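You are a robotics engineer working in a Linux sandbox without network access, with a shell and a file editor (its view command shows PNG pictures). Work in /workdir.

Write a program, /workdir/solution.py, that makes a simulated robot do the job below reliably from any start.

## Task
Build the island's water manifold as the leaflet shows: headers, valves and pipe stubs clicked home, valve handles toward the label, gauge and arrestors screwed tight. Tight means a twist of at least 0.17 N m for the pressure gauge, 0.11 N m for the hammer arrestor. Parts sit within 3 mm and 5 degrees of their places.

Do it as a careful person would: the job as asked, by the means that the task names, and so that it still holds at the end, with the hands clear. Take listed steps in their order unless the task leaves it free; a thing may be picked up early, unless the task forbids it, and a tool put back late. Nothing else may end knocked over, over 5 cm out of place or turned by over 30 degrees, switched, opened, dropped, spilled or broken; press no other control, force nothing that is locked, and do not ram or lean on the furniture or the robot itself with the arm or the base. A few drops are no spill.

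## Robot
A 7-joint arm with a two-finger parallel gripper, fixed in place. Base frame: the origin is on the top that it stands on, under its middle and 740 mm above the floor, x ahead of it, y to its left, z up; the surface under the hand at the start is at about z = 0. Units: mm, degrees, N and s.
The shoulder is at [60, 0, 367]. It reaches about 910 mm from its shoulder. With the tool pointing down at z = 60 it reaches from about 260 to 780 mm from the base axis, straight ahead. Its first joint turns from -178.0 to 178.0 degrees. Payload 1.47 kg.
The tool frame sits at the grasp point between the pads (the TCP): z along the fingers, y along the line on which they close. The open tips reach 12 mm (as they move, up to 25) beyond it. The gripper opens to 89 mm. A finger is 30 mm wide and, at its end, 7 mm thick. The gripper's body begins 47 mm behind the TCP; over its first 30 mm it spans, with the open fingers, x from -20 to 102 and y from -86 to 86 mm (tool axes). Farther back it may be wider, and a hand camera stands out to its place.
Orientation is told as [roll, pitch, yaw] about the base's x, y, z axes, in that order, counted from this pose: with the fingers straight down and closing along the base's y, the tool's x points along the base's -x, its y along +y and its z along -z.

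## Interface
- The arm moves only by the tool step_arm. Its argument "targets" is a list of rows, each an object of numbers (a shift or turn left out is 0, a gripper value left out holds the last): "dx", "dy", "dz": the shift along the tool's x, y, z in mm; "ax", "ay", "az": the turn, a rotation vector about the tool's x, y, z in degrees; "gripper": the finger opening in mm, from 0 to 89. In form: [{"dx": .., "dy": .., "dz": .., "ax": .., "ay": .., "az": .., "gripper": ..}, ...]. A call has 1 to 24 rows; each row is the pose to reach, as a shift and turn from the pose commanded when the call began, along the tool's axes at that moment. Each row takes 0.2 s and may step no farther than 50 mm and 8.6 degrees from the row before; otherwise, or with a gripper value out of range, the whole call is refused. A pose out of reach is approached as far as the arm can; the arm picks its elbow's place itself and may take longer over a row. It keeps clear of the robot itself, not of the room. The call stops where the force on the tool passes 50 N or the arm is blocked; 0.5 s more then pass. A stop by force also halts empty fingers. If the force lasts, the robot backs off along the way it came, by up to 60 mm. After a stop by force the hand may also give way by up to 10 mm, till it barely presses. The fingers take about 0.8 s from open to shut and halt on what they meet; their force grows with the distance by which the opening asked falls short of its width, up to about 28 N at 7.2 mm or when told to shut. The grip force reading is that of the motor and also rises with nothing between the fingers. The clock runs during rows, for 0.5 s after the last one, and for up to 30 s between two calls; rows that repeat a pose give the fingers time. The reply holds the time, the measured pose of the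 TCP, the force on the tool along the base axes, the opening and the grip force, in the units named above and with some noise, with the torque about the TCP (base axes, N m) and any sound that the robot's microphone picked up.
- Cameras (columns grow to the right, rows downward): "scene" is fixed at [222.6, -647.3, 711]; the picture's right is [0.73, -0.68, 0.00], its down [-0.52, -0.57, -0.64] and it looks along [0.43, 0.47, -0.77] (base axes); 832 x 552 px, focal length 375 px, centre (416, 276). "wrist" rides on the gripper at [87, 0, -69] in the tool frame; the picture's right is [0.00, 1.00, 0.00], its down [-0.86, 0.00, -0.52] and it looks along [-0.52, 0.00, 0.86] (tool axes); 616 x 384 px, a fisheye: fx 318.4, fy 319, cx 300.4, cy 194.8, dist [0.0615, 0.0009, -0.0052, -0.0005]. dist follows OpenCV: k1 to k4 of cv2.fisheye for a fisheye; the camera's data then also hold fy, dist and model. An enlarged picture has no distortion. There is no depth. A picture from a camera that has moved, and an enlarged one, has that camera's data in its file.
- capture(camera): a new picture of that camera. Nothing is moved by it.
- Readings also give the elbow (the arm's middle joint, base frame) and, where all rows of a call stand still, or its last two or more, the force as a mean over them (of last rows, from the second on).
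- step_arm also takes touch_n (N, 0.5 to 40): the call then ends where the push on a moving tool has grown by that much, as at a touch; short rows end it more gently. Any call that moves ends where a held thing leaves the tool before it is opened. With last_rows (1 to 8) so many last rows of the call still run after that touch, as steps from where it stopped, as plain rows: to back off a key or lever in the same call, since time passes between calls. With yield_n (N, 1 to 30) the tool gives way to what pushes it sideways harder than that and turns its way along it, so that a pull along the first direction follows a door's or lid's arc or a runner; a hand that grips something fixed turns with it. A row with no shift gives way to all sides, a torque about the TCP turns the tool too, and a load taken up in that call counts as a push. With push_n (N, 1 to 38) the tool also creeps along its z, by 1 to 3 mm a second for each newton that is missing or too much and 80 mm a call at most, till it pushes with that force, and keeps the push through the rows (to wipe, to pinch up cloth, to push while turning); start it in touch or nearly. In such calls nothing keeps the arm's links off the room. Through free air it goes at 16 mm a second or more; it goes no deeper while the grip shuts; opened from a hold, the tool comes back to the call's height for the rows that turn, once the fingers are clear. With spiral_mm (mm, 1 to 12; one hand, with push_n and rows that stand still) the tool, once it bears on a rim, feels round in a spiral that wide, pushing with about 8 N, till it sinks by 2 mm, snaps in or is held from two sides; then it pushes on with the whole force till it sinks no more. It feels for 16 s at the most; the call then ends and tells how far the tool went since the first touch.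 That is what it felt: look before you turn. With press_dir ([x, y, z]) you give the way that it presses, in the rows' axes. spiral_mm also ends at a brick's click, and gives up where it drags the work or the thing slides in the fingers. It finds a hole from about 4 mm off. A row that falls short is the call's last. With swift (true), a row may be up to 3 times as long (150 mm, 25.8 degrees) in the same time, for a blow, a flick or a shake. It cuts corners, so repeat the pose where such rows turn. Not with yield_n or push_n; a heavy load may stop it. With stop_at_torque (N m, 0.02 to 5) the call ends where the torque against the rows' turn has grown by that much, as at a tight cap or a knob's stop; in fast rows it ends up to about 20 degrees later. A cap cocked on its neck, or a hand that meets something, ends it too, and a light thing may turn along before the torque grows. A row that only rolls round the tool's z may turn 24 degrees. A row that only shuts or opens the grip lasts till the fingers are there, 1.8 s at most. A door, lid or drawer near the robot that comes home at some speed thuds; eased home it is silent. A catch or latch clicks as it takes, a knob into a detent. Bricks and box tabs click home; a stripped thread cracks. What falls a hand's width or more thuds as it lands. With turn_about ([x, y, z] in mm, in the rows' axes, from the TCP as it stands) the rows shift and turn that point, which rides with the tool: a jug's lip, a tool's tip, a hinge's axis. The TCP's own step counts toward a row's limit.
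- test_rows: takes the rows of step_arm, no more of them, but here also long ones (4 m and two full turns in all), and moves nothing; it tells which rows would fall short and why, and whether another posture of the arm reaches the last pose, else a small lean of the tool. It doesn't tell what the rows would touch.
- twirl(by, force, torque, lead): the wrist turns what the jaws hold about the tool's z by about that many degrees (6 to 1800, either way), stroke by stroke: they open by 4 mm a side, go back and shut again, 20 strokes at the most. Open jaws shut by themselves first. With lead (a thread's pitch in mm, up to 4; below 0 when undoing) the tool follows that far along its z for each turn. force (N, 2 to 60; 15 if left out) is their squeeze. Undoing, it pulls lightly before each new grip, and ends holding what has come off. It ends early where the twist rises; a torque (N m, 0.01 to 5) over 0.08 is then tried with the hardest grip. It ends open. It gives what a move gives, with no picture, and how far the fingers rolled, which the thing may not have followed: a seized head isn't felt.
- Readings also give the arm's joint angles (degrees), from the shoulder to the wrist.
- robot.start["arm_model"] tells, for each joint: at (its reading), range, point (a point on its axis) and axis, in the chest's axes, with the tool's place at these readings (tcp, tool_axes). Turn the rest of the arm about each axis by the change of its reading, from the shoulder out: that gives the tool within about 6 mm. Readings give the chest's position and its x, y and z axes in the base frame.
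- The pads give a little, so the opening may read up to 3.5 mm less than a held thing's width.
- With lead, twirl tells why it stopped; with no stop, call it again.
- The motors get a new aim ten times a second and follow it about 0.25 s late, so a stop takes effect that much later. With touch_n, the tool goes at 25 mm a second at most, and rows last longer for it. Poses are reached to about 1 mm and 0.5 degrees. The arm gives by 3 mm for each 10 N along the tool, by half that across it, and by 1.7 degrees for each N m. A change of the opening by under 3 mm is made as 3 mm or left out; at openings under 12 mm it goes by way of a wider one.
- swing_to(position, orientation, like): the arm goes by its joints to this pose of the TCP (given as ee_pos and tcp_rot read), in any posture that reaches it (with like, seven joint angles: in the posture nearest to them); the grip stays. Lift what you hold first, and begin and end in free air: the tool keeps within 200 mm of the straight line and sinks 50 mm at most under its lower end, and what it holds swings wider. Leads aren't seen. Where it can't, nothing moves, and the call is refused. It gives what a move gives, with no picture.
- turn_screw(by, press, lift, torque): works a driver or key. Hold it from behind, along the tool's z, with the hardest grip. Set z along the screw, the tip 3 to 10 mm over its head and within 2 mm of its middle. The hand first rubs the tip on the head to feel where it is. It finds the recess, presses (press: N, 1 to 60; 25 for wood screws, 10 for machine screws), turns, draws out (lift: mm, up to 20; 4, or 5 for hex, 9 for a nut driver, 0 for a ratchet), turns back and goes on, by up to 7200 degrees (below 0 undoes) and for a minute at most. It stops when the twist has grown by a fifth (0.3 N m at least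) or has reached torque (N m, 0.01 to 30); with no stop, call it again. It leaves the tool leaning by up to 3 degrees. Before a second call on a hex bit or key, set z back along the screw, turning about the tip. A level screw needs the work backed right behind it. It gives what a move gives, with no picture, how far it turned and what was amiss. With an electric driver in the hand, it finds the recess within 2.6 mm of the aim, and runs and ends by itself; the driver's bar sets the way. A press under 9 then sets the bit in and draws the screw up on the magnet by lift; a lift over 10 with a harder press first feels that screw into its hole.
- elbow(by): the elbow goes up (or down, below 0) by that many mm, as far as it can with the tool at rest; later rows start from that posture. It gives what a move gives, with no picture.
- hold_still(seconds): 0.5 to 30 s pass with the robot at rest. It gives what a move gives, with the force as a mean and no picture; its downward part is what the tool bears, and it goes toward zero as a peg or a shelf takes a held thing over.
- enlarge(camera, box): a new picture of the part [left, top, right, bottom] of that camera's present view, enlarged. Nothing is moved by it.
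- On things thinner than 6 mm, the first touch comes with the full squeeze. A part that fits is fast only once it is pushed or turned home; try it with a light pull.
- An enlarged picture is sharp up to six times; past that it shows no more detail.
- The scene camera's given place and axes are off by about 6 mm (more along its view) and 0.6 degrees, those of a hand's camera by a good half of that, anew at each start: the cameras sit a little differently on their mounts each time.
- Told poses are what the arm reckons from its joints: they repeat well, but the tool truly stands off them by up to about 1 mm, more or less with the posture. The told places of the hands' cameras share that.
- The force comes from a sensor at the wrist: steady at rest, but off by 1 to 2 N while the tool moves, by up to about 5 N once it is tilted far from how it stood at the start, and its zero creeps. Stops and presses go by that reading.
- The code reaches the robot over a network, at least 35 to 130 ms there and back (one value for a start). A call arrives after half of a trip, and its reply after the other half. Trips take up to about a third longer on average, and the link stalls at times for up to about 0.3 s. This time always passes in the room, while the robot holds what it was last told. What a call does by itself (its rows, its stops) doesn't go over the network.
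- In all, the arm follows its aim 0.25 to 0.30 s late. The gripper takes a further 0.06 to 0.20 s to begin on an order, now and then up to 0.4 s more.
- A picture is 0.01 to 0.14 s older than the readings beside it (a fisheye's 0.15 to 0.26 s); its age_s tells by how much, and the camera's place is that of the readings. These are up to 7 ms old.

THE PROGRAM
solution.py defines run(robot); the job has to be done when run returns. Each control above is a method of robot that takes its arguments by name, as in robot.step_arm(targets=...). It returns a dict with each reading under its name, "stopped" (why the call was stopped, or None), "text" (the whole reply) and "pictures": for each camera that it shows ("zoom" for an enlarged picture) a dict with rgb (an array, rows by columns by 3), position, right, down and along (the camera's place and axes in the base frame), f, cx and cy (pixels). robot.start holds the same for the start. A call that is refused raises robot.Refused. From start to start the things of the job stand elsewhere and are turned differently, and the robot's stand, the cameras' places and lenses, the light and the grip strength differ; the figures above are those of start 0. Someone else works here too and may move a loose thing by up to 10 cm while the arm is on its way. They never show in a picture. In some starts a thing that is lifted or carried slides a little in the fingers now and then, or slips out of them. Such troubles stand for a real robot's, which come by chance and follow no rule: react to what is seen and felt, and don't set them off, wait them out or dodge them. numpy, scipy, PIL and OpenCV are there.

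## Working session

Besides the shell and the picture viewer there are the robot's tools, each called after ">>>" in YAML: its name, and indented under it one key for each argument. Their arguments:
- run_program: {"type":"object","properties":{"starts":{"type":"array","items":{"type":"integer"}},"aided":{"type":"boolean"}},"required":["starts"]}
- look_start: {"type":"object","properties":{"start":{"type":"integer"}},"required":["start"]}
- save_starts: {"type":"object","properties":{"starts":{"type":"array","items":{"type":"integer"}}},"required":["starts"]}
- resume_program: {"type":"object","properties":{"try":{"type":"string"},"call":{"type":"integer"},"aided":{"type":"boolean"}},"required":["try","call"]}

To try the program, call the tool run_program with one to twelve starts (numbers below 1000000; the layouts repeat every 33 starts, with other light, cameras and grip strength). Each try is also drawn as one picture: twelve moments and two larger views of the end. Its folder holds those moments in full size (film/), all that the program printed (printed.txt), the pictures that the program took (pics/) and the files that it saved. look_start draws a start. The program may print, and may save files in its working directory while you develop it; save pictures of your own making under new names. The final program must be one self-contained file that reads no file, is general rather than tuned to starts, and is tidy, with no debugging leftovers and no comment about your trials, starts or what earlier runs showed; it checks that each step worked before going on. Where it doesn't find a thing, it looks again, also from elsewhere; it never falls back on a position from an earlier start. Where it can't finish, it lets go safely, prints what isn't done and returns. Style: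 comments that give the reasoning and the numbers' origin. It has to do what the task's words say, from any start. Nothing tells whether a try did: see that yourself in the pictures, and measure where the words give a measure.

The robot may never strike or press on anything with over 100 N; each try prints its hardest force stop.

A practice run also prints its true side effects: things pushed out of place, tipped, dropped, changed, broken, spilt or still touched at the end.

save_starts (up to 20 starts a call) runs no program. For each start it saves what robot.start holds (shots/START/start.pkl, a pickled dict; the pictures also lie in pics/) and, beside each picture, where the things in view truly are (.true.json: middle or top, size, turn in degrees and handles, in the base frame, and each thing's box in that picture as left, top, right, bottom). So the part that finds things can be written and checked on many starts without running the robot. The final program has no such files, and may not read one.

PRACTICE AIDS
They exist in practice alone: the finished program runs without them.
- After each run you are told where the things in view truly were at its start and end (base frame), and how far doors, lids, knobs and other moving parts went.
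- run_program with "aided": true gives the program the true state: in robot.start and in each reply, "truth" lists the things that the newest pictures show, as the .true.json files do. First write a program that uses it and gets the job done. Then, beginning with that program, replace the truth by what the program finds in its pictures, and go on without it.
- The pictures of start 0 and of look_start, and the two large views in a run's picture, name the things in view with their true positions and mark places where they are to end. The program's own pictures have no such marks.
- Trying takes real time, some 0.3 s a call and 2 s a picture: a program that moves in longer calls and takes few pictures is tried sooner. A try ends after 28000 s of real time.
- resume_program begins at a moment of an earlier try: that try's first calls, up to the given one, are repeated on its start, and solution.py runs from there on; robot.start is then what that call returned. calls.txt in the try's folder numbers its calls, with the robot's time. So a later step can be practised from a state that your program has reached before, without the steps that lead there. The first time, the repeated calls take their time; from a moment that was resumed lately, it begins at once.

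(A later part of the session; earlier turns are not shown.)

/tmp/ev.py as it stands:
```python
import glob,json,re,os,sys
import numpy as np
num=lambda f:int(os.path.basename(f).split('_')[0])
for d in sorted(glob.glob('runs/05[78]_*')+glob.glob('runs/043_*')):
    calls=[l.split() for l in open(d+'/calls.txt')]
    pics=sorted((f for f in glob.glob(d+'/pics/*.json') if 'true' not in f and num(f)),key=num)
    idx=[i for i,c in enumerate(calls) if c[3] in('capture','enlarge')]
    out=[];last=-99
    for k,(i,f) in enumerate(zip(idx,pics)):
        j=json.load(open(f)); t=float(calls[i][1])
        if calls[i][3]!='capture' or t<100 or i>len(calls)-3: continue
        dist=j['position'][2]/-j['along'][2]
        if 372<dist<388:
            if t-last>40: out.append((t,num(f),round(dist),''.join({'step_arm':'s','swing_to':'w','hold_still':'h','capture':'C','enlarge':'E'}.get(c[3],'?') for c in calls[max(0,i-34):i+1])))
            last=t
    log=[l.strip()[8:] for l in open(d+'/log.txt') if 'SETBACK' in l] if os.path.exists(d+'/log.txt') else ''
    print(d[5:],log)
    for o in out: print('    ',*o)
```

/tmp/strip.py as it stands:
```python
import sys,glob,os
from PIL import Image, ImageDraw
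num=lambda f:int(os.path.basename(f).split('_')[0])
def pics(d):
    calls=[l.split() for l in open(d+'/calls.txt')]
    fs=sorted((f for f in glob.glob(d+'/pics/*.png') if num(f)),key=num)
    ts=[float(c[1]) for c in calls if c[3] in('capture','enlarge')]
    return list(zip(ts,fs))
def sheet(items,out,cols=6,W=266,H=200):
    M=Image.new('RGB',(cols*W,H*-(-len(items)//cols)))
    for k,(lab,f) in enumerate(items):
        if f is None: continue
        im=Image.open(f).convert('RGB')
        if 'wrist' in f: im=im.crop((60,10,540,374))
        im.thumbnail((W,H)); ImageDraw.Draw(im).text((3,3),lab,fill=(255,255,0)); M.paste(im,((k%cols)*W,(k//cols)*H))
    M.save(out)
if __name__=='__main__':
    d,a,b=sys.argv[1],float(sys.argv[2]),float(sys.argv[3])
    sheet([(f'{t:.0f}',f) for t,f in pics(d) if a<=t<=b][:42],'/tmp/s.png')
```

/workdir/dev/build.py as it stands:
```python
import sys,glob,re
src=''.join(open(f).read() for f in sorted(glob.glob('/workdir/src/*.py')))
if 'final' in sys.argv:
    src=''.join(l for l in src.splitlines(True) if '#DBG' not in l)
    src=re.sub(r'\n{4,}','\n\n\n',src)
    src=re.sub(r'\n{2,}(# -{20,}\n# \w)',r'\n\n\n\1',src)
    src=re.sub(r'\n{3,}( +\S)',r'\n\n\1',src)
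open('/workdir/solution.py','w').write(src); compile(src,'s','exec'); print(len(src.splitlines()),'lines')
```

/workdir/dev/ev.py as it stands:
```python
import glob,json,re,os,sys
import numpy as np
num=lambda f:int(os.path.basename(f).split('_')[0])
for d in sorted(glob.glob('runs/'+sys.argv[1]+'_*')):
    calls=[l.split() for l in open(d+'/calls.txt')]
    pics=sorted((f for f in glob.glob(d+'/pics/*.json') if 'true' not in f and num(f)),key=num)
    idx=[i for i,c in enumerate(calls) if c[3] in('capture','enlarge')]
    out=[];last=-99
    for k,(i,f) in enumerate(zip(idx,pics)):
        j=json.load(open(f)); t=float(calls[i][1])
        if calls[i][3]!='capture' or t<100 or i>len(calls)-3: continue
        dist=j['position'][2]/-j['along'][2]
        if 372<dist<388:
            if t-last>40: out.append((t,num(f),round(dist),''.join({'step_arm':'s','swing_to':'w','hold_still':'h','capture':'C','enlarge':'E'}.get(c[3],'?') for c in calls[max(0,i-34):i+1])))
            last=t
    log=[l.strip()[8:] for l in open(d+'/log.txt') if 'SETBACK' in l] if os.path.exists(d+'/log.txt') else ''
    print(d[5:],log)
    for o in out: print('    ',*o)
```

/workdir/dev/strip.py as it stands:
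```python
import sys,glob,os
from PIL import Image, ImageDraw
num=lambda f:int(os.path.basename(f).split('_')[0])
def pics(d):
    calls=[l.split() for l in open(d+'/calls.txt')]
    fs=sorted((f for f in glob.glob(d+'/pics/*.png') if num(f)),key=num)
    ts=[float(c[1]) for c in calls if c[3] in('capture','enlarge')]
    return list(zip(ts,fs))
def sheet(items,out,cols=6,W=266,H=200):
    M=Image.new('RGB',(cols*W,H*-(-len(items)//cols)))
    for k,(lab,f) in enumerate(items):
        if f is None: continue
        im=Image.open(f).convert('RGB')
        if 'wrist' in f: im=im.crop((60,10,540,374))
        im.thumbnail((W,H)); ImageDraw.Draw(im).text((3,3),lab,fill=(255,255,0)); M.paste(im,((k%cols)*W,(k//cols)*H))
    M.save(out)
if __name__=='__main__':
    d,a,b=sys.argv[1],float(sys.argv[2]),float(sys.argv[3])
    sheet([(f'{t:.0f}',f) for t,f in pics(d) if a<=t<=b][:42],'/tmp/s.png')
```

```bash
cd /workdir && rm RESUME && python3 dev/build.py final && python3 dev/lint.py; awk 'length>120{print FILENAME":"FNR": "length}' solution.py; grep -n "DBG\|note(\|pickle\|open(" solution.py; diff dev/final_v5.py solution.py; cp solution.py dev/final_v6.py; cp -r src dev/src_v6; md5sum solution.py; grep -n -i "start [0-9]\|trial\|earlier run\|in practice\|TODO" solution.py; sed -n 1,30p solution.py; for s in 36303 121721 207081 292160 373473 458712 540228 621951 706224 788298 869943 953205; do echo -n "$s:$((s%33)):$(ls -d runs/*start$s shots/$s 2>/dev/null | wc -l) "; done
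```

```text
2817 lines
undefined set()
1068a1069,1084
> def refit_cocked(views, kind, T, others):
>     """The pose and support of a small part that stands only part of the way in its seat at T.
> 
>     It is then up to 20 mm too high, and leans by up to 20 degrees. A fit follows some 4 mm and 8 degrees of that.
>     """
>     body = kind.solids[:3] if kind.name == "valve" else kind.solids
>     fits = []
>     for rise, lean in itertools.product((0, 7, 13, 19), [0 * Z] + [12 * heading(side) for side in range(0, 360, 60)]):
>         foot = T[:3, 3] + Z * (rise + kind.corners[:, 2].min())
>         start = turn(X, lean[0], foot) @ turn(Y, lean[1], foot) @ shifted(T, Z * rise)
>         freedoms = [(X, None, 1.5), (Y, None, 1.5), (Z, None, 3), (X, foot, 4), (Y, foot, 4)]
>         fits.append(fit(views, body, start, freedoms, 6, others))
>     T, met = max(fits, key=lambda entry: entry[1])
>     return seek_handle(views, kind, T, [(Z, None, 1)], others) if kind.name == "valve" else T, met
> 
> 
2622c2638,2640
<         return None
---
>         if not thing.clicked and kind.name != "header":
>             fitted, met = refit_cocked(views, kind, T, others)
>         return fitted if met > CONFIRMED else None
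2714c2732
<         thing = Thing(seat.kind, shifted(seat.pose, Z * 6 * (seat.setbacks // 2 % 3)), fallen=True)
---
>         thing = Thing(seat.kind, seat.pose, fallen=True)
ba65261fc336c92cc57694531ff8e504  solution.py
"""Builds the island's water manifold in the leaflet's order: headers, gauge and arrestors, valves, stubs.

All things are found in the pictures, by fitting solid models to the rims of their colours. The board
serves to calibrate both cameras. A part is looked at just before it is taken, again in the fingers
over its seat, and a last time when it is built in. A push fit counts as home only at its click, a
thread as tight only by the twist at the wrist. A step that doesn't work is a Setback: the hand gets
clear, what is missing is looked for anew, and the step is tried again.

Lengths are in mm, angles in degrees, forces in N and twists in N m. A plan's costs have no unit: an
easy grasp or posture costs under 1, and one at the edge of what can be done costs 2 to 4.
"""

import contextlib
import functools
import itertools

import cv2
import numpy as np
from scipy.ndimage import distance_transform_edt, map_coordinates
from scipy.spatial import ConvexHull, cKDTree
from scipy.spatial.transform import Rotation


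# ---------------------------------------------------------------------------------------------
# Poses (4 x 4 matrices) and solids
# ---------------------------------------------------------------------------------------------

X, Y, Z = np.eye(3)


36303:3:0 121721:17:0 207081:6:0 292160:11:0 373473:12:0 458712:12:0 540228:18:0 621951:0:0 706224:24:0 788298:27:0 869943:30:0 953205:0:0 
```

```bash
cd /workdir && md5sum solution.py dev/final_v6.py dev/final_v5.py && ls RESUME 2>/dev/null; wc solution.py; python3 dev/lint.py; ls -d runs/* 2>/dev/null | tail -5; ls
```

```text
ba65261fc336c92cc57694531ff8e504  solution.py
ba65261fc336c92cc57694531ff8e504  dev/final_v6.py
36d14554ee93a725a995e3e78531b0b1  dev/final_v5.py
  2817  18981 146669 solution.py
undefined set()
runs/079_start779747
runs/079_start861293
runs/079_start944659
runs/080_start613177
runs/081_start613177
__pycache__
dev
fits.txt
log.txt
pics
runs
shots
solution.py
src
start0
```

>>> run_program:
  starts: [36303,121721,207081,292160,373473,458715]

```text
start 36303: the program ran to its end; ended at 2062 s after 1353 calls; force stops 0; side effects: none; picture: runs/082_start36303/film.png
truly, at the start (base frame, mm): cold header middle [292.0, 40.0, 31.0], turned -5.0 degrees; hot header middle [294.0, 130.0, 31.0], turned 7.0 degrees; hammer arrestor middle [451.0, 80.0, 12.0], turned -178.0 degrees; hammer arrestor middle [153.0, 270.0, 13.0], turned 146.0 degrees; pressure gauge middle [411.0, 277.0, 26.0], turned -62.0 degrees; blue valve middle [85.0, -573.0, 13.0], turned -40.0 degrees; blue valve middle [103.0, -473.0, 13.0], turned 141.0 degrees; blue valve middle [407.0, -719.0, 13.0], turned -94.0 degrees; red valve middle [493.0, -538.0, 13.0], turned 18.0 degrees; red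 valve middle [336.0, -460.0, 13.0], turned -152.0 degrees; blue pipe stub middle [220.0, -625.0, 48.0], turned -90.0 degrees; blue pipe stub middle [320.0, -625.0, 48.0], turned -90.0 degrees; blue pipe stub middle [420.0, -625.0, 48.0], turned -90.0 degrees; red pipe stub middle [270.0, -625.0, 48.0], turned -90.0 degrees; red pipe stub middle [370.0, -625.0, 48.0], turned -90.0 degrees; pipe holder middle [320.0, -625.0, 15.0], turned -90.0 degrees
truly, at the end (base frame, mm): cold header middle [215.0, -204.0, 52.0], turned -90.0 degrees; hot header middle [315.0, -240.0, 52.0], turned -90.0 degrees; hammer arrestor middle [215.0, -157.0, 109.0], turned -12.0 degrees; hammer arrestor middle [315.0, -157.0, 109.0], turned -51.0 degrees; pressure gauge middle [215.0, -87.0, 86.0], turned -67.0 degrees; blue valve middle [207.0, -275.0, 93.0], turned -89.0 degrees; blue valve middle [207.0, -215.0, 93.0], turned -89.0 degrees; blue valve middle [207.0, -335.0, 93.0], turned -92.0 degrees; red valve middle [307.0, -335.0, 93.0], turned -91.0 degrees; red valve middle [307.0, -275.0, 93.0], turned -88.0 degrees; blue pipe stub middle [215.0, -215.0, 143.0], turned 171.0 degrees; blue pipe stub middle [215.0, -335.0, 143.0], turned 164.0 degrees; blue pipe stub middle [215.0, -275.0, 143.0], turned 89.0 degrees; red pipe stub middle [315.0, -275.0, 143.0], turned 81.0 degrees; red pipe stub middle [315.0, -335.0, 143.0], turned 173.0 degrees; manifold leaflet middle [529.0, -237.0, 133.0], turned -96.0 degrees
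The manifold is built.

start 121721: the program ran to its end; ended at 2191 s after 1410 calls; force stops 0; side effects: none; picture: runs/082_start121721/film.png
truly, at the start (base frame, mm): cold header middle [287.0, 52.0, 31.0], turned 4.0 degrees; hot header middle [216.0, 347.0, 20.0], turned -168.0 degrees; hammer arrestor middle [191.0, 269.0, 49.0], turned -106.0 degrees; hammer arrestor middle [296.0, 191.0, 13.0], turned -52.0 degrees; pressure gauge middle [469.0, 161.0, 26.0], turned -116.0 degrees; blue valve middle [267.0, -391.0, 13.0], turned 107.0 degrees; blue valve middle [69.0, -585.0, 13.0], turned 61.0 degrees; blue valve middle [509.0, -570.0, 13.0], turned 20.0 degrees; red valve middle [542.0, -466.0, 13.0], turned -81.0 degrees; red valve middle [116.0, -350.0, 13.0], turned -93.0 degrees; blue pipe stub middle [214.0, -566.0, 48.0], turned -104.0 degrees; blue pipe stub middle [311.0, -589.0, 48.0], turned -104.0 degrees; blue pipe stub middle [408.0, -613.0, 48.0], turned -104.0 degrees; red pipe stub middle [262.0, -577.0, 48.0], turned -104.0 degrees; red pipe stub middle [359.0, -601.0, 48.0], turned -104.0 degrees; manifold leaflet middle [570.0, -189.0, 133.0], turned -86.0 degrees
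truly, at the end (base frame, mm): cold header middle [215.0, -154.0, 52.0], turned -90.0 degrees; hot header middle [315.0, -190.0, 52.0], turned -90.0 degrees; hammer arrestor middle [215.0, -107.0, 109.0], turned 149.0 degrees; hammer arrestor middle [315.0, -107.0, 109.0], turned 42.0 degrees; pressure gauge middle [215.0, -37.0, 86.0], turned 125.0 degrees; blue valve middle [207.0, -225.0, 93.0], turned -91.0 degrees; blue valve middle [207.0, -285.0, 93.0], turned -90.0 degrees; blue valve middle [207.0, -165.0, 93.0], turned -89.0 degrees; red valve middle [307.0, -285.0, 93.0], turned -90.0 degrees; red valve middle [307.0, -225.0, 93.0], turned -90.0 degrees; blue pipe stub middle [215.0, -165.0, 143.0], turned 164.0 degrees; blue pipe stub middle [215.0, -225.0, 143.0], turned 138.0 degrees; blue pipe stub middle [215.0, -285.0, 143.0], turned 69.0 degrees; red pipe stub middle [315.0, -225.0, 143.0], turned 2.0 degrees; red pipe stub middle [315.0, -285.0, 143.0], turned 122.0 degrees; manifold leaflet middle [570.0, -189.0, 133.0], turned -86.0 degrees
The manifold is built.

start 207081: the program ran to its end; ended at 2364 s after 1450 calls; force stops 0; side effects: none; picture: runs/082_start207081/film.png
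truly, at the start (base frame, mm): cold header middle [275.0, 101.0, 31.0], turned 6.0 degrees; hot header middle [271.0, 197.0, 31.0], turned 0.0 degrees; hammer arrestor middle [386.0, -25.0, 13.0], turned 170.0 degrees; hammer arrestor middle [466.0, 271.0, 13.0], turned -62.0 degrees; pressure gauge middle [147.0, 307.0, 26.0], turned 33.0 degrees; blue valve middle [292.0, -386.0, 13.0], turned 108.0 degrees; blue valve middle [565.0, -417.0, 13.0], turned -164.0 degrees; blue valve middle [376.0, -511.0, 13.0], turned -65.0 degrees; red valve middle [508.0, -544.0, 13.0], turned -52.0 degrees; red valve middle [426.0, -326.0, 13.0], turned 110.0 degrees; blue pipe stub middle [172.0, -590.0, 48.0], turned -105.0 degrees; blue pipe stub middle [269.0, -616.0, 48.0], turned -105.0 degrees; blue pipe stub middle [365.0, -641.0, 48.0], turned -105.0 degrees; red pipe stub middle [220.0, -603.0, 48.0], turned -105.0 degrees; red pipe stub middle [317.0, -628.0, 48.0], turned -105.0 degrees; pipe holder middle [269.0, -616.0, 15.0], turned -105.0 degrees
truly, at the end (base frame, mm): cold header middle [215.0, -154.0, 52.0], turned -90.0 degrees; hot header middle [315.0, -190.0, 52.0], turned -90.0 degrees; hammer arrestor middle [315.0, -107.0, 109.0], turned -20.0 degrees; hammer arrestor middle [215.0, -107.0, 109.0], turned 33.0 degrees; pressure gauge middle [215.0, -37.0, 86.0], turned -15.0 degrees; blue valve middle [207.0, -285.0, 93.0], turned -90.0 degrees; blue valve middle [207.0, -225.0, 93.0], turned -90.0 degrees; blue valve middle [207.0, -165.0, 93.0], turned -90.0 degrees; red valve middle [307.0, -285.0, 93.0], turned -89.0 degrees; red valve middle [307.0, -225.0, 93.0], turned -90.0 degrees; blue pipe stub middle [215.0, -165.0, 143.0], turned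 51.0 degrees; blue pipe stub middle [215.0, -225.0, 143.0], turned 67.0 degrees; blue pipe stub middle [215.0, -285.0, 143.0], turned 41.0 degrees; red pipe stub middle [315.0, -284.0, 143.0], turned 32.0 degrees; red pipe stub middle [315.0, -224.0, 143.0], turned 39.0 degrees; manifold leaflet middle [551.0, -56.0, 133.0], turned -90.0 degrees
The manifold is built.

start 292160: the program ran to its end; ended at 1899 s after 1235 calls; force stops 1, the hardest at 50 N; side effects: none; picture: runs/082_start292160/film.png
truly, at the start (base frame, mm): cold header middle [319.0, 58.0, 31.0], turned 4.0 degrees; hot header middle [383.0, 134.0, 31.0], turned 4.0 degrees; hammer arrestor middle [478.0, 244.0, 13.0], turned -48.0 degrees; hammer arrestor middle [306.0, 8.0, 12.0], turned 75.0 degrees; pressure gauge middle [372.0, 283.0, 26.0], turned -1.0 degrees; blue valve middle [218.0, -586.0, 13.0], turned 103.0 degrees; blue valve middle [87.0, -442.0, 13.0], turned -55.0 degrees; blue valve middle [96.0, -646.0, 13.0], turned 53.0 degrees; red valve middle [363.0, -687.0, 13.0], turned -13.0 degrees; red valve middle [412.0, -346.0, 13.0], turned -118.0 degrees; blue pipe stub middle [315.0, -560.0, 48.0], turned -89.0 degrees; blue pipe stub middle [415.0, -557.0, 48.0], turned -89.0 degrees; blue pipe stub middle [515.0, -555.0, 48.0], turned -89.0 degrees; red pipe stub middle [365.0, -559.0, 48.0], turned -89.0 degrees; red pipe stub middle [465.0, -556.0, 48.0], turned -89.0 degrees
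truly, at the end (base frame, mm): cold header middle [215.0, -204.0, 52.0], turned -90.0 degrees; hot header middle [315.0, -240.0, 52.0], turned -90.0 degrees; hammer arrestor middle [215.0, -157.0, 109.0], turned -39.0 degrees; hammer arrestor middle [315.0, -157.0, 109.0], turned 131.0 degrees; pressure gauge middle [215.0, -87.0, 86.0], turned -15.0 degrees; blue valve middle [207.0, -215.0, 93.0], turned -90.0 degrees; blue valve middle [207.0, -335.0, 93.0], turned -90.0 degrees; blue valve middle [207.0, -275.0, 93.0], turned -91.0 degrees; red valve middle [307.0, -335.0, 93.0], turned -89.0 degrees; red valve middle [307.0, -275.0, 93.0], turned -89.0 degrees; blue pipe stub middle [215.0, -335.0, 143.0], turned -178.0 degrees; blue pipe stub middle [215.0, -215.0, 143.0], turned 99.0 degrees; blue pipe stub middle [215.0, -275.0, 143.0], turned 123.0 degrees; red pipe stub middle [315.0, -335.0, 143.0], turned 176.0 degrees; red pipe stub middle [315.0, -274.0, 143.0], turned 61.0 degrees; manifold leaflet middle [574.0, -220.0, 133.0], turned -90.0 degrees
The manifold is built.

start 373473: the program ran to its end; ended at 2115 s after 1395 calls; force stops 0; side effects: none; picture: runs/082_start373473/film.png
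truly, at the start (base frame, mm): cold header middle [294.0, 7.0, 31.0], turned -2.0 degrees; hot header middle [330.0, 89.0, 31.0], turned -8.0 degrees; hammer arrestor middle [253.0, -23.0, 12.0], turned -92.0 degrees; hammer arrestor middle [274.0, 265.0, 13.0], turned 131.0 degrees; pressure gauge middle [445.0, -132.0, 26.0], turned 97.0 degrees; blue valve middle [198.0, -511.0, 13.0], turned 178.0 degrees; blue valve middle [485.0, -578.0, 13.0], turned -124.0 degrees; blue valve middle [50.0, -645.0, 13.0], turned -77.0 degrees; red valve middle [59.0, -565.0, 13.0], turned -177.0 degrees; red valve middle [401.0, -401.0, 13.0], turned -84.0 degrees; blue pipe stub middle [256.0, -677.0, 48.0], turned -94.0 degrees; blue pipe stub middle [355.0, -685.0, 48.0], turned -94.0 degrees; blue pipe stub middle [455.0, -692.0, 48.0], turned -94.0 degrees; red pipe stub middle [306.0, -681.0, 48.0], turned -94.0 degrees; red pipe stub middle [405.0, -688.0, 48.0], turned -94.0 degrees
truly, at the end (base frame, mm): cold header middle [215.0, -254.0, 52.0], turned -90.0 degrees; hot header middle [315.0, -290.0, 52.0], turned -90.0 degrees; hammer arrestor middle [315.0, -207.0, 109.0], turned 65.0 degrees; hammer arrestor middle [215.0, -207.0, 109.0], turned -113.0 degrees; pressure gauge middle [215.0, -137.0, 86.0], turned -156.0 degrees; blue valve middle [207.0, -265.0, 93.0], turned -91.0 degrees; blue valve middle [207.0, -385.0, 93.0], turned -91.0 degrees; blue valve middle [207.0, -325.0, 93.0], turned -91.0 degrees; red valve middle [307.0, -325.0, 93.0], turned -91.0 degrees; red valve middle [307.0, -385.0, 93.0], turned -89.0 degrees; blue pipe stub middle [214.0, -324.0, 143.0], turned 143.0 degrees; blue pipe stub middle [215.0, -385.0, 143.0], turned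 133.0 degrees; blue pipe stub middle [215.0, -265.0, 143.0], turned 109.0 degrees; red pipe stub middle [315.0, -325.0, 143.0], turned 50.0 degrees; red pipe stub middle [315.0, -385.0, 143.0], turned 100.0 degrees; manifold leaflet middle [571.0, -308.0, 133.0], turned -90.0 degrees
The manifold is built.

start 458715: the program ran to its end; ended at 1886 s after 1258 calls; force stops 1, the hardest at 50 N; side effects: none; picture: runs/082_start458715/film.png
truly, at the start (base frame, mm): cold header middle [286.0, 54.0, 31.0], turned -2.0 degrees; hot header middle [380.0, 176.0, 31.0], turned -16.0 degrees; hammer arrestor middle [516.0, 112.0, 13.0], turned -84.0 degrees; hammer arrestor middle [366.0, 341.0, 13.0], turned -103.0 degrees; pressure gauge middle [179.0, 345.0, 26.0], turned 85.0 degrees; blue valve middle [152.0, -419.0, 13.0], turned 116.0 degrees; blue valve middle [330.0, -423.0, 13.0], turned 119.0 degrees; blue valve middle [482.0, -439.0, 13.0], turned 37.0 degrees; red valve middle [316.0, -700.0, 13.0], turned -105.0 degrees; red valve middle [200.0, -677.0, 13.0], turned 66.0 degrees; blue pipe stub middle [309.0, -575.0, 48.0], turned -90.0 degrees; blue pipe stub middle [409.0, -575.0, 48.0], turned -90.0 degrees; blue pipe stub middle [509.0, -576.0, 48.0], turned -90.0 degrees; red pipe stub middle [359.0, -575.0, 48.0], turned -90.0 degrees; red pipe stub middle [459.0, -576.0, 48.0], turned -90.0 degrees
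truly, at the end (base frame, mm): cold header middle [215.0, -154.0, 52.0], turned -90.0 degrees; hot header middle [315.0, -190.0, 52.0], turned -90.0 degrees; hammer arrestor middle [215.0, -107.0, 109.0], turned -13.0 degrees; hammer arrestor middle [315.0, -107.0, 109.0], turned -50.0 degrees; pressure gauge middle [215.0, -37.0, 86.0], turned 39.0 degrees; blue valve middle [207.0, -165.0, 93.0], turned -91.0 degrees; blue valve middle [207.0, -225.0, 93.0], turned -92.0 degrees; blue valve middle [207.0, -285.0, 93.0], turned -87.0 degrees; red valve middle [307.0, -285.0, 93.0], turned -90.0 degrees; red valve middle [307.0, -225.0, 93.0], turned -92.0 degrees; blue pipe stub middle [215.0, -283.0, 144.0], turned 151.0 degrees; blue pipe stub middle [215.0, -224.0, 143.0], turned 52.0 degrees; blue pipe stub middle [215.0, -165.0, 143.0], turned 78.0 degrees; red pipe stub middle [315.0, -225.0, 143.0], turned -171.0 degrees; red pipe stub middle [315.0, -284.0, 143.0], turned 117.0 degrees; manifold leaflet middle [570.0, -172.0, 133.0], turned -93.0 degrees
truly, parts that move: battery charger battery release key turns from 0 (shut) to 12 (open) degrees: -0 at the start, -0 to -0 on the way, -0 at the end
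The manifold is built.
```

```bash
cd /workdir && cat > /tmp/mont.py <<'E'
import sys,glob
from PIL import Image, ImageDraw
run=sys.argv[1]
fs=sorted(glob.glob(f'runs/{run}_start*/film.png'), key=lambda f:int(f.split('start')[1].split('/')[0]))
W,H=640,400
M=Image.new('RGB',(W*3,H*2))
for i,f in enumerate(fs):
    im=Image.open(f).convert('RGB').crop((640,600,1280,1000))
    ImageDraw.Draw(im).text((5,385),f.split('/')[1],fill=(255,255,0))
    M.paste(im,((i%3)*W,(i//3)*H))
M.save('/tmp/m.png')
E
python3 /tmp/mont.py 082; python3 dev/ev.py 082; for d in runs/082_*; do echo $d; cat $d/printed.txt; done
```

```text
082_start121721 
     560.8 364 380 ssssshssssshssssshssssssswwwshCswhC
082_start207081 
     931.2 622 380 wshEwwhCswhEsssssswsswshEwhEwwhEwhC
     997.2 663 380 CswwwwhEssssssswwshEwwwwwhEwwhEwwhC
     1171.8 778 380 shCswhEsssssswwsswshEwwhEwwwwwhEwhC
082_start292160 
082_start36303 
     829.4 576 380 shssssssswwwwshCswwwwhEssssssswwshC
082_start373473 
     1358.5 964 380 hCswhEsssssssswshEwwhEwwwwwwwwhEwhC
082_start458715 
runs/082_start121721
The manifold is built.
runs/082_start207081
The manifold is built.
runs/082_start292160
The manifold is built.
runs/082_start36303
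The manifold is built.
runs/082_start373473
The manifold is built.
runs/082_start458715
The manifold is built.
```

View /tmp/m.png

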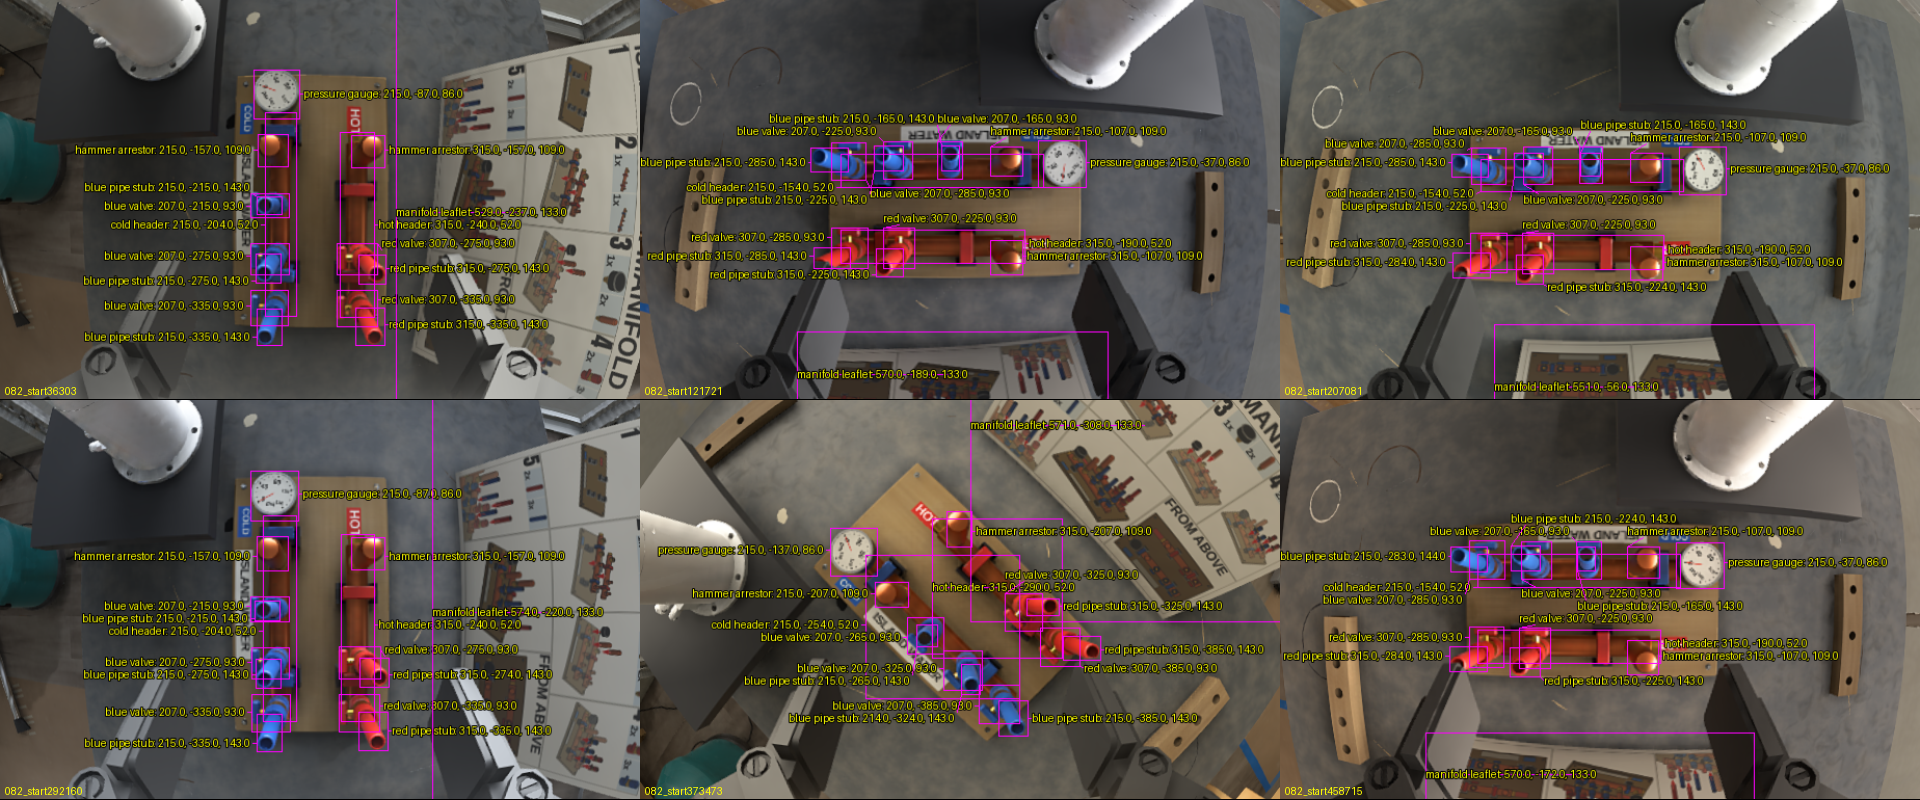

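>>> run_program:
  starts: [540228,621951,706224,788298,869943,953212]

```text
start 540228: the program ran to its end; ended at 2283 s after 1434 calls; force stops 1, the hardest at 50 N; side effects: none; picture: runs/083_start540228/film.png
truly, at the start (base frame, mm): cold header middle [302.0, 111.0, 31.0], turned 7.0 degrees; hot header middle [412.0, 214.0, 20.0], turned -6.0 degrees; hammer arrestor middle [547.0, 178.0, 13.0], turned 139.0 degrees; hammer arrestor middle [358.0, 367.0, 13.0], turned -5.0 degrees; pressure gauge middle [187.0, 377.0, 26.0], turned -178.0 degrees; blue valve middle [162.0, -620.0, 13.0], turned 35.0 degrees; blue valve middle [395.0, -148.0, 13.0], turned -47.0 degrees; blue valve middle [385.0, -318.0, 13.0], turned 134.0 degrees; red valve middle [94.0, -356.0, 13.0], turned -89.0 degrees; red valve middle [538.0, -407.0, 13.0], turned 5.0 degrees; blue pipe stub middle [149.0, -520.0, 48.0], turned -91.0 degrees; blue pipe stub middle [249.0, -521.0, 48.0], turned -91.0 degrees; blue pipe stub middle [349.0, -523.0, 48.0], turned -91.0 degrees; red pipe stub middle [199.0, -521.0, 48.0], turned -91.0 degrees; red pipe stub middle [299.0, -522.0, 48.0], turned -91.0 degrees; manifold leaflet middle [574.0, -120.0, 133.0], turned -90.0 degrees
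truly, at the end (base frame, mm): cold header middle [215.0, -104.0, 52.0], turned -90.0 degrees; hot header middle [315.0, -140.0, 52.0], turned -90.0 degrees; hammer arrestor middle [315.0, -57.0, 109.0], turned -85.0 degrees; hammer arrestor middle [215.0, -57.0, 109.0], turned -2.0 degrees; pressure gauge middle [215.0, 13.0, 86.0], turned 42.0 degrees; blue valve middle [208.0, -235.0, 93.0], turned -90.0 degrees; blue valve middle [207.0, -175.0, 93.0], turned -90.0 degrees; blue valve middle [207.0, -115.0, 93.0], turned -90.0 degrees; red valve middle [307.0, -175.0, 93.0], turned -90.0 degrees; red valve middle [308.0, -235.0, 93.0], turned -90.0 degrees; blue pipe stub middle [215.0, -234.0, 143.0], turned -156.0 degrees; blue pipe stub middle [215.0, -175.0, 143.0], turned 22.0 degrees; blue pipe stub middle [215.0, -115.0, 143.0], turned -153.0 degrees; red pipe stub middle [316.0, -235.0, 143.0], turned 124.0 degrees; red pipe stub middle [315.0, -175.0, 143.0], turned 65.0 degrees; manifold leaflet middle [574.0, -120.0, 133.0], turned -90.0 degrees
The manifold is built.

start 621951: the program ran to its end; ended at 1917 s after 1285 calls; force stops 0; side effects: none; picture: runs/083_start621951/film.png
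truly, at the start (base frame, mm): cold header middle [355.0, 150.0, 31.0], turned -2.0 degrees; hot header middle [281.0, 221.0, 31.0], turned -4.0 degrees; hammer arrestor middle [294.0, 121.0, 12.0], turned -80.0 degrees; hammer arrestor middle [464.0, 254.0, 13.0], turned -53.0 degrees; pressure gauge middle [353.0, 407.0, 26.0], turned -11.0 degrees; blue valve middle [415.0, -298.0, 13.0], turned 64.0 degrees; blue valve middle [280.0, -329.0, 13.0], turned -110.0 degrees; blue valve middle [412.0, -233.0, 13.0], turned 144.0 degrees; red valve middle [543.0, -411.0, 13.0], turned -157.0 degrees; red valve middle [396.0, -110.0, 13.0], turned -5.0 degrees; blue pipe stub middle [118.0, -429.0, 48.0], turned -102.0 degrees; blue pipe stub middle [216.0, -450.0, 48.0], turned -102.0 degrees; blue pipe stub middle [314.0, -471.0, 48.0], turned -102.0 degrees; red pipe stub middle [167.0, -439.0, 48.0], turned -102.0 degrees; red pipe stub middle [265.0, -460.0, 48.0], turned -102.0 degrees; pipe holder middle [216.0, -450.0, 15.0], turned -102.0 degrees
truly, at the end (base frame, mm): cold header middle [215.0, -104.0, 52.0], turned -90.0 degrees; hot header middle [315.0, -140.0, 52.0], turned -90.0 degrees; hammer arrestor middle [315.0, -57.0, 109.0], turned 153.0 degrees; hammer arrestor middle [215.0, -57.0, 109.0], turned 20.0 degrees; pressure gauge middle [215.0, 13.0, 86.0], turned 29.0 degrees; blue valve middle [207.0, -175.0, 93.0], turned -90.0 degrees; blue valve middle [207.0, -115.0, 93.0], turned -90.0 degrees; blue valve middle [207.0, -235.0, 93.0], turned -90.0 degrees; red valve middle [307.0, -235.0, 93.0], turned -90.0 degrees; red valve middle [307.0, -175.0, 93.0], turned -90.0 degrees; blue pipe stub middle [215.0, -235.0, 143.0], turned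 -41.0 degrees; blue pipe stub middle [215.0, -175.0, 143.0], turned -8.0 degrees; blue pipe stub middle [215.0, -115.0, 143.0], turned -173.0 degrees; red pipe stub middle [315.0, -175.0, 143.0], turned -43.0 degrees; red pipe stub middle [315.0, -235.0, 143.0], turned 42.0 degrees; manifold leaflet middle [564.0, -126.0, 133.0], turned -90.0 degrees
The manifold is built.

start 706224: the program ran to its end; ended at 1879 s after 1248 calls; force stops 0; side effects: none; picture: runs/083_start706224/film.png
truly, at the start (base frame, mm): cold header middle [169.0, 310.0, 31.0], turned -13.0 degrees; hot header middle [323.0, 99.0, 31.0], turned 10.0 degrees; hammer arrestor middle [525.0, 199.0, 12.0], turned 122.0 degrees; hammer arrestor middle [343.0, 38.0, 13.0], turned -99.0 degrees; pressure gauge middle [222.0, -16.0, 26.0], turned 13.0 degrees; blue valve middle [399.0, -278.0, 13.0], turned -39.0 degrees; blue valve middle [257.0, -667.0, 13.0], turned -131.0 degrees; blue valve middle [219.0, -450.0, 13.0], turned 177.0 degrees; red valve middle [522.0, -582.0, 13.0], turned -121.0 degrees; red valve middle [387.0, -403.0, 13.0], turned 176.0 degrees; blue pipe stub middle [225.0, -562.0, 48.0], turned -91.0 degrees; blue pipe stub middle [325.0, -563.0, 48.0], turned -91.0 degrees; blue pipe stub middle [425.0, -565.0, 48.0], turned -91.0 degrees; red pipe stub middle [275.0, -562.0, 48.0], turned -91.0 degrees; red pipe stub middle [375.0, -564.0, 48.0], turned -91.0 degrees; manifold leaflet middle [572.0, -215.0, 133.0], turned -91.0 degrees
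truly, at the end (base frame, mm): cold header middle [215.0, -204.0, 52.0], turned -90.0 degrees; hot header middle [315.0, -240.0, 52.0], turned -90.0 degrees; hammer arrestor middle [315.0, -157.0, 109.0], turned -143.0 degrees; hammer arrestor middle [215.0, -157.0, 109.0], turned -83.0 degrees; pressure gauge middle [215.0, -87.0, 86.0], turned -56.0 degrees; blue valve middle [207.0, -275.0, 93.0], turned -90.0 degrees; blue valve middle [208.0, -335.0, 93.0], turned -90.0 degrees; blue valve middle [207.0, -215.0, 93.0], turned -89.0 degrees; red valve middle [307.0, -335.0, 93.0], turned -91.0 degrees; red valve middle [307.0, -275.0, 93.0], turned -90.0 degrees; blue pipe stub middle [215.0, -335.0, 143.0], turned -117.0 degrees; blue pipe stub middle [215.0, -275.0, 143.0], turned 96.0 degrees; blue pipe stub middle [215.0, -215.0, 143.0], turned 128.0 degrees; red pipe stub middle [315.0, -335.0, 143.0], turned -60.0 degrees; red pipe stub middle [315.0, -275.0, 143.0], turned -179.0 degrees; manifold leaflet middle [572.0, -215.0, 133.0], turned -91.0 degrees
The manifold is built.

start 788298: the program ran to its end; ended at 2027 s after 1317 calls; force stops 0; side effects: none; picture: runs/083_start788298/film.png
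truly, at the start (base frame, mm): cold header middle [359.0, 89.0, 31.0], turned 0.0 degrees; hot header middle [211.0, 170.0, 31.0], turned -7.0 degrees; hammer arrestor middle [344.0, 51.0, 12.0], turned 67.0 degrees; hammer arrestor middle [187.0, 352.0, 13.0], turned 88.0 degrees; pressure gauge middle [338.0, 340.0, 26.0], turned -36.0 degrees; blue valve middle [495.0, -480.0, 13.0], turned 160.0 degrees; blue valve middle [284.0, -644.0, 13.0], turned 149.0 degrees; blue valve middle [387.0, -142.0, 13.0], turned 14.0 degrees; red valve middle [345.0, -361.0, 13.0], turned -87.0 degrees; red valve middle [74.0, -297.0, 13.0], turned -5.0 degrees; blue pipe stub middle [173.0, -506.0, 48.0], turned -86.0 degrees; blue pipe stub middle [273.0, -499.0, 48.0], turned -86.0 degrees; blue pipe stub middle [373.0, -492.0, 48.0], turned -86.0 degrees; red pipe stub middle [223.0, -502.0, 48.0], turned -86.0 degrees; red pipe stub middle [323.0, -496.0, 48.0], turned -86.0 degrees; manifold leaflet middle [576.0, -189.0, 133.0], turned -92.0 degrees
truly, at the end (base frame, mm): cold header middle [215.0, -154.0, 52.0], turned -90.0 degrees; hot header middle [315.0, -190.0, 52.0], turned -90.0 degrees; hammer arrestor middle [315.0, -107.0, 109.0], turned -106.0 degrees; hammer arrestor middle [215.0, -107.0, 109.0], turned -131.0 degrees; pressure gauge middle [215.0, -37.0, 86.0], turned -15.0 degrees; blue valve middle [207.0, -165.0, 93.0], turned -90.0 degrees; blue valve middle [207.0, -225.0, 93.0], turned -90.0 degrees; blue valve middle [207.0, -285.0, 93.0], turned -90.0 degrees; red valve middle [307.0, -225.0, 93.0], turned -89.0 degrees; red valve middle [307.0, -285.0, 93.0], turned -89.0 degrees; blue pipe stub middle [215.0, -285.0, 143.0], turned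 21.0 degrees; blue pipe stub middle [215.0, -165.0, 143.0], turned 45.0 degrees; blue pipe stub middle [214.0, -225.0, 143.0], turned 25.0 degrees; red pipe stub middle [315.0, -285.0, 143.0], turned -77.0 degrees; red pipe stub middle [315.0, -225.0, 143.0], turned -99.0 degrees; manifold leaflet middle [576.0, -189.0, 133.0], turned -92.0 degrees
The manifold is built.

start 869943: the program ran to its end; ended at 2764 s after 1679 calls; force stops 0; side effects: none; picture: runs/083_start869943/film.png
truly, at the start (base frame, mm): cold header middle [488.0, 151.0, 31.0], turned 173.0 degrees; hot header middle [406.0, 355.0, 20.0], turned -180.0 degrees; hammer arrestor middle [310.0, 109.0, 13.0], turned -106.0 degrees; hammer arrestor middle [186.0, 334.0, 13.0], turned -99.0 degrees; pressure gauge middle [247.0, 107.0, 26.0], turned 79.0 degrees; blue valve middle [311.0, -524.0, 13.0], turned 93.0 degrees; blue valve middle [462.0, -455.0, 13.0], turned -12.0 degrees; blue valve middle [189.0, -377.0, 13.0], turned 121.0 degrees; red valve middle [305.0, -422.0, 13.0], turned 26.0 degrees; red valve middle [385.0, -372.0, 13.0], turned 2.0 degrees; blue pipe stub middle [182.0, -620.0, 48.0], turned -83.0 degrees; blue pipe stub middle [281.0, -607.0, 48.0], turned -83.0 degrees; blue pipe stub middle [380.0, -594.0, 48.0], turned -83.0 degrees; red pipe stub middle [231.0, -614.0, 48.0], turned -83.0 degrees; red pipe stub middle [331.0, -601.0, 48.0], turned -83.0 degrees; manifold leaflet middle [554.0, -174.0, 133.0], turned -84.0 degrees
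truly, at the end (base frame, mm): cold header middle [215.0, -154.0, 52.0], turned -90.0 degrees; hot header middle [315.0, -190.0, 52.0], turned -90.0 degrees; hammer arrestor middle [315.0, -107.0, 109.0], turned -86.0 degrees; hammer arrestor middle [215.0, -107.0, 109.0], turned -140.0 degrees; pressure gauge middle [215.0, -37.0, 86.0], turned 162.0 degrees; blue valve middle [207.0, -225.0, 93.0], turned -91.0 degrees; blue valve middle [207.0, -285.0, 93.0], turned -90.0 degrees; blue valve middle [207.0, -165.0, 93.0], turned -90.0 degrees; red valve middle [307.0, -285.0, 93.0], turned -88.0 degrees; red valve middle [307.0, -225.0, 93.0], turned -88.0 degrees; blue pipe stub middle [215.0, -165.0, 143.0], turned 94.0 degrees; blue pipe stub middle [215.0, -285.0, 143.0], turned 51.0 degrees; blue pipe stub middle [215.0, -225.0, 143.0], turned 71.0 degrees; red pipe stub middle [315.0, -224.0, 143.0], turned 49.0 degrees; red pipe stub middle [315.0, -285.0, 143.0], turned -166.0 degrees; manifold leaflet middle [554.0, -174.0, 133.0], turned -84.0 degrees
The manifold is built.

start 953212: the program ran to its end; ended at 2547 s after 1461 calls; force stops 0; side effects: none; picture: runs/083_start953212/film.png
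truly, at the start (base frame, mm): cold header middle [140.0, 290.0, 31.0], turned 47.0 degrees; hot header middle [80.0, 354.0, 20.0], turned -136.0 degrees; hammer arrestor middle [16.0, 487.0, 13.0], turned -7.0 degrees; hammer arrestor middle [83.0, 544.0, 13.0], turned -151.0 degrees; pressure gauge middle [259.0, 284.0, 26.0], turned 120.0 degrees; blue valve middle [462.0, 105.0, 13.0], turned 23.0 degrees; blue valve middle [398.0, -285.0, 13.0], turned -63.0 degrees; blue valve middle [574.0, 39.0, 13.0], turned -57.0 degrees; red valve middle [664.0, -32.0, 13.0], turned -40.0 degrees; red valve middle [279.0, -104.0, 15.0], turned 51.0 degrees; blue pipe stub middle [632.0, -236.0, 48.0], turned -32.0 degrees; blue pipe stub middle [685.0, -151.0, 48.0], turned -32.0 degrees; blue pipe stub middle [738.0, -66.0, 48.0], turned -32.0 degrees; red pipe stub middle [658.0, -193.0, 48.0], turned -32.0 degrees; red pipe stub middle [711.0, -108.0, 48.0], turned -32.0 degrees; manifold leaflet middle [527.0, 292.0, 133.0], turned -45.0 degrees
truly, at the end (base frame, mm): cold header middle [261.0, 43.0, 52.0], turned -45.0 degrees; hot header middle [357.0, 89.0, 52.0], turned -45.0 degrees; hammer arrestor middle [228.0, 77.0, 109.0], turned 109.0 degrees; hammer arrestor middle [299.0, 147.0, 109.0], turned -9.0 degrees; pressure gauge middle [178.0, 126.0, 86.0], turned 56.0 degrees; blue valve middle [305.0, -13.0, 93.0], turned -46.0 degrees; blue valve middle [263.0, 30.0, 93.0], turned -44.0 degrees; blue valve middle [347.0, -55.0, 94.0], turned -43.0 degrees; red valve middle [376.0, 58.0, 93.0], turned -44.0 degrees; red valve middle [418.0, 16.0, 93.0], turned -46.0 degrees; blue pipe stub middle [311.0, -7.0, 143.0], turned 143.0 degrees; blue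 pipe stub middle [372.0, 6.0, 26.0], turned 53.0 degrees; blue pipe stub middle [269.0, 35.0, 143.0], turned -148.0 degrees; red pipe stub middle [424.0, 21.0, 143.0], turned 100.0 degrees; red pipe stub middle [382.0, 64.0, 143.0], turned -146.0 degrees; manifold leaflet middle [527.0, 292.0, 133.0], turned -45.0 degrees
Not done: one blue stub (the hand can't get at the blue stub).
```

```bash
cd /workdir && python3 /tmp/mont.py 083; python3 dev/ev.py 083; cat dev/events.py; tail -5 runs/083_start953212/calls.txt; ls runs/083_start953212/pics | tail -30
```

```text
083_start540228 
     944.8 600 380 shssssssssswwshCswwwwwwhEsssssswshC
083_start621951 
     806.2 563 380 ssssshssssssswwwwshCswwhEsssssswshC
083_start706224 
     902.5 628 380 sssssssswwwwshEwhCswwwhEsssssswwshC
083_start788298 
083_start869943 
     166.1 104 380 hCswwwwhEsssssssswwwshEwwwhEwhEwwhC
     566.6 330 380 hEsssssswsswwshEwhEwwwwwwwshEwwwwhC
     1389.0 882 380 shEwhCswwwhEsssssswswshEwhEwwwhEwhC
     1808.7 1171 380 wshCwhCswhEsssssswsswshEwhEwwwhEwhC
083_start953212 
     578.3 366 380 ssssshsssssssswwwshCswhEssssssswshC
     1322.4 892 380 hEwwwhCswwwwwwhEsssssswwwwssswwwshC
     1702.2 1119 380 sswshEwwwwwwhEwwwhEwwwhEwwwhEwhEwhC
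     1770.6 1159 380 wwhChCswwhEsssssswwwwshEwhEwwhEwwhC
import sys
from strip import *
items=[]
for a in sys.argv[2:]:
    s,t=a.split(':'); t=float(t); P=pics(glob.glob(f'/workdir/runs/{sys.argv[1]}_start{s}')[0]); k=min(range(len(P)),key=lambda i:abs(P[i][0]-t))
    items+=[(f'{s} {P[i][0]:.0f}',P[i][1]) for i in range(k-5,k+3)]
sheet(items,'/tmp/s.png',8,240,182)
1457 2542.6 s step_arm
1458 2544.2 s swing_to
1459 2545.6 s swing_to
1460 2546.7 s hold_still
1461 2546.8 s capture
807_zoom.json
807_zoom.png
858_zoom.json
858_zoom.png
863_wrist.json
863_wrist.png
872_zoom.json
872_zoom.png
892_wrist.json
892_wrist.png
895_wrist.json
895_wrist.png
898_wrist.json
898_wrist.png
905_zoom.json
905_zoom.png
921_zoom.json
921_zoom.png
923_zoom.json
923_zoom.png
924_zoom.json
924_zoom.png
979_zoom.json
979_zoom.png
985_zoom.json
985_zoom.png
988_wrist.json
988_wrist.png
995_zoom.json
995_zoom.png
```

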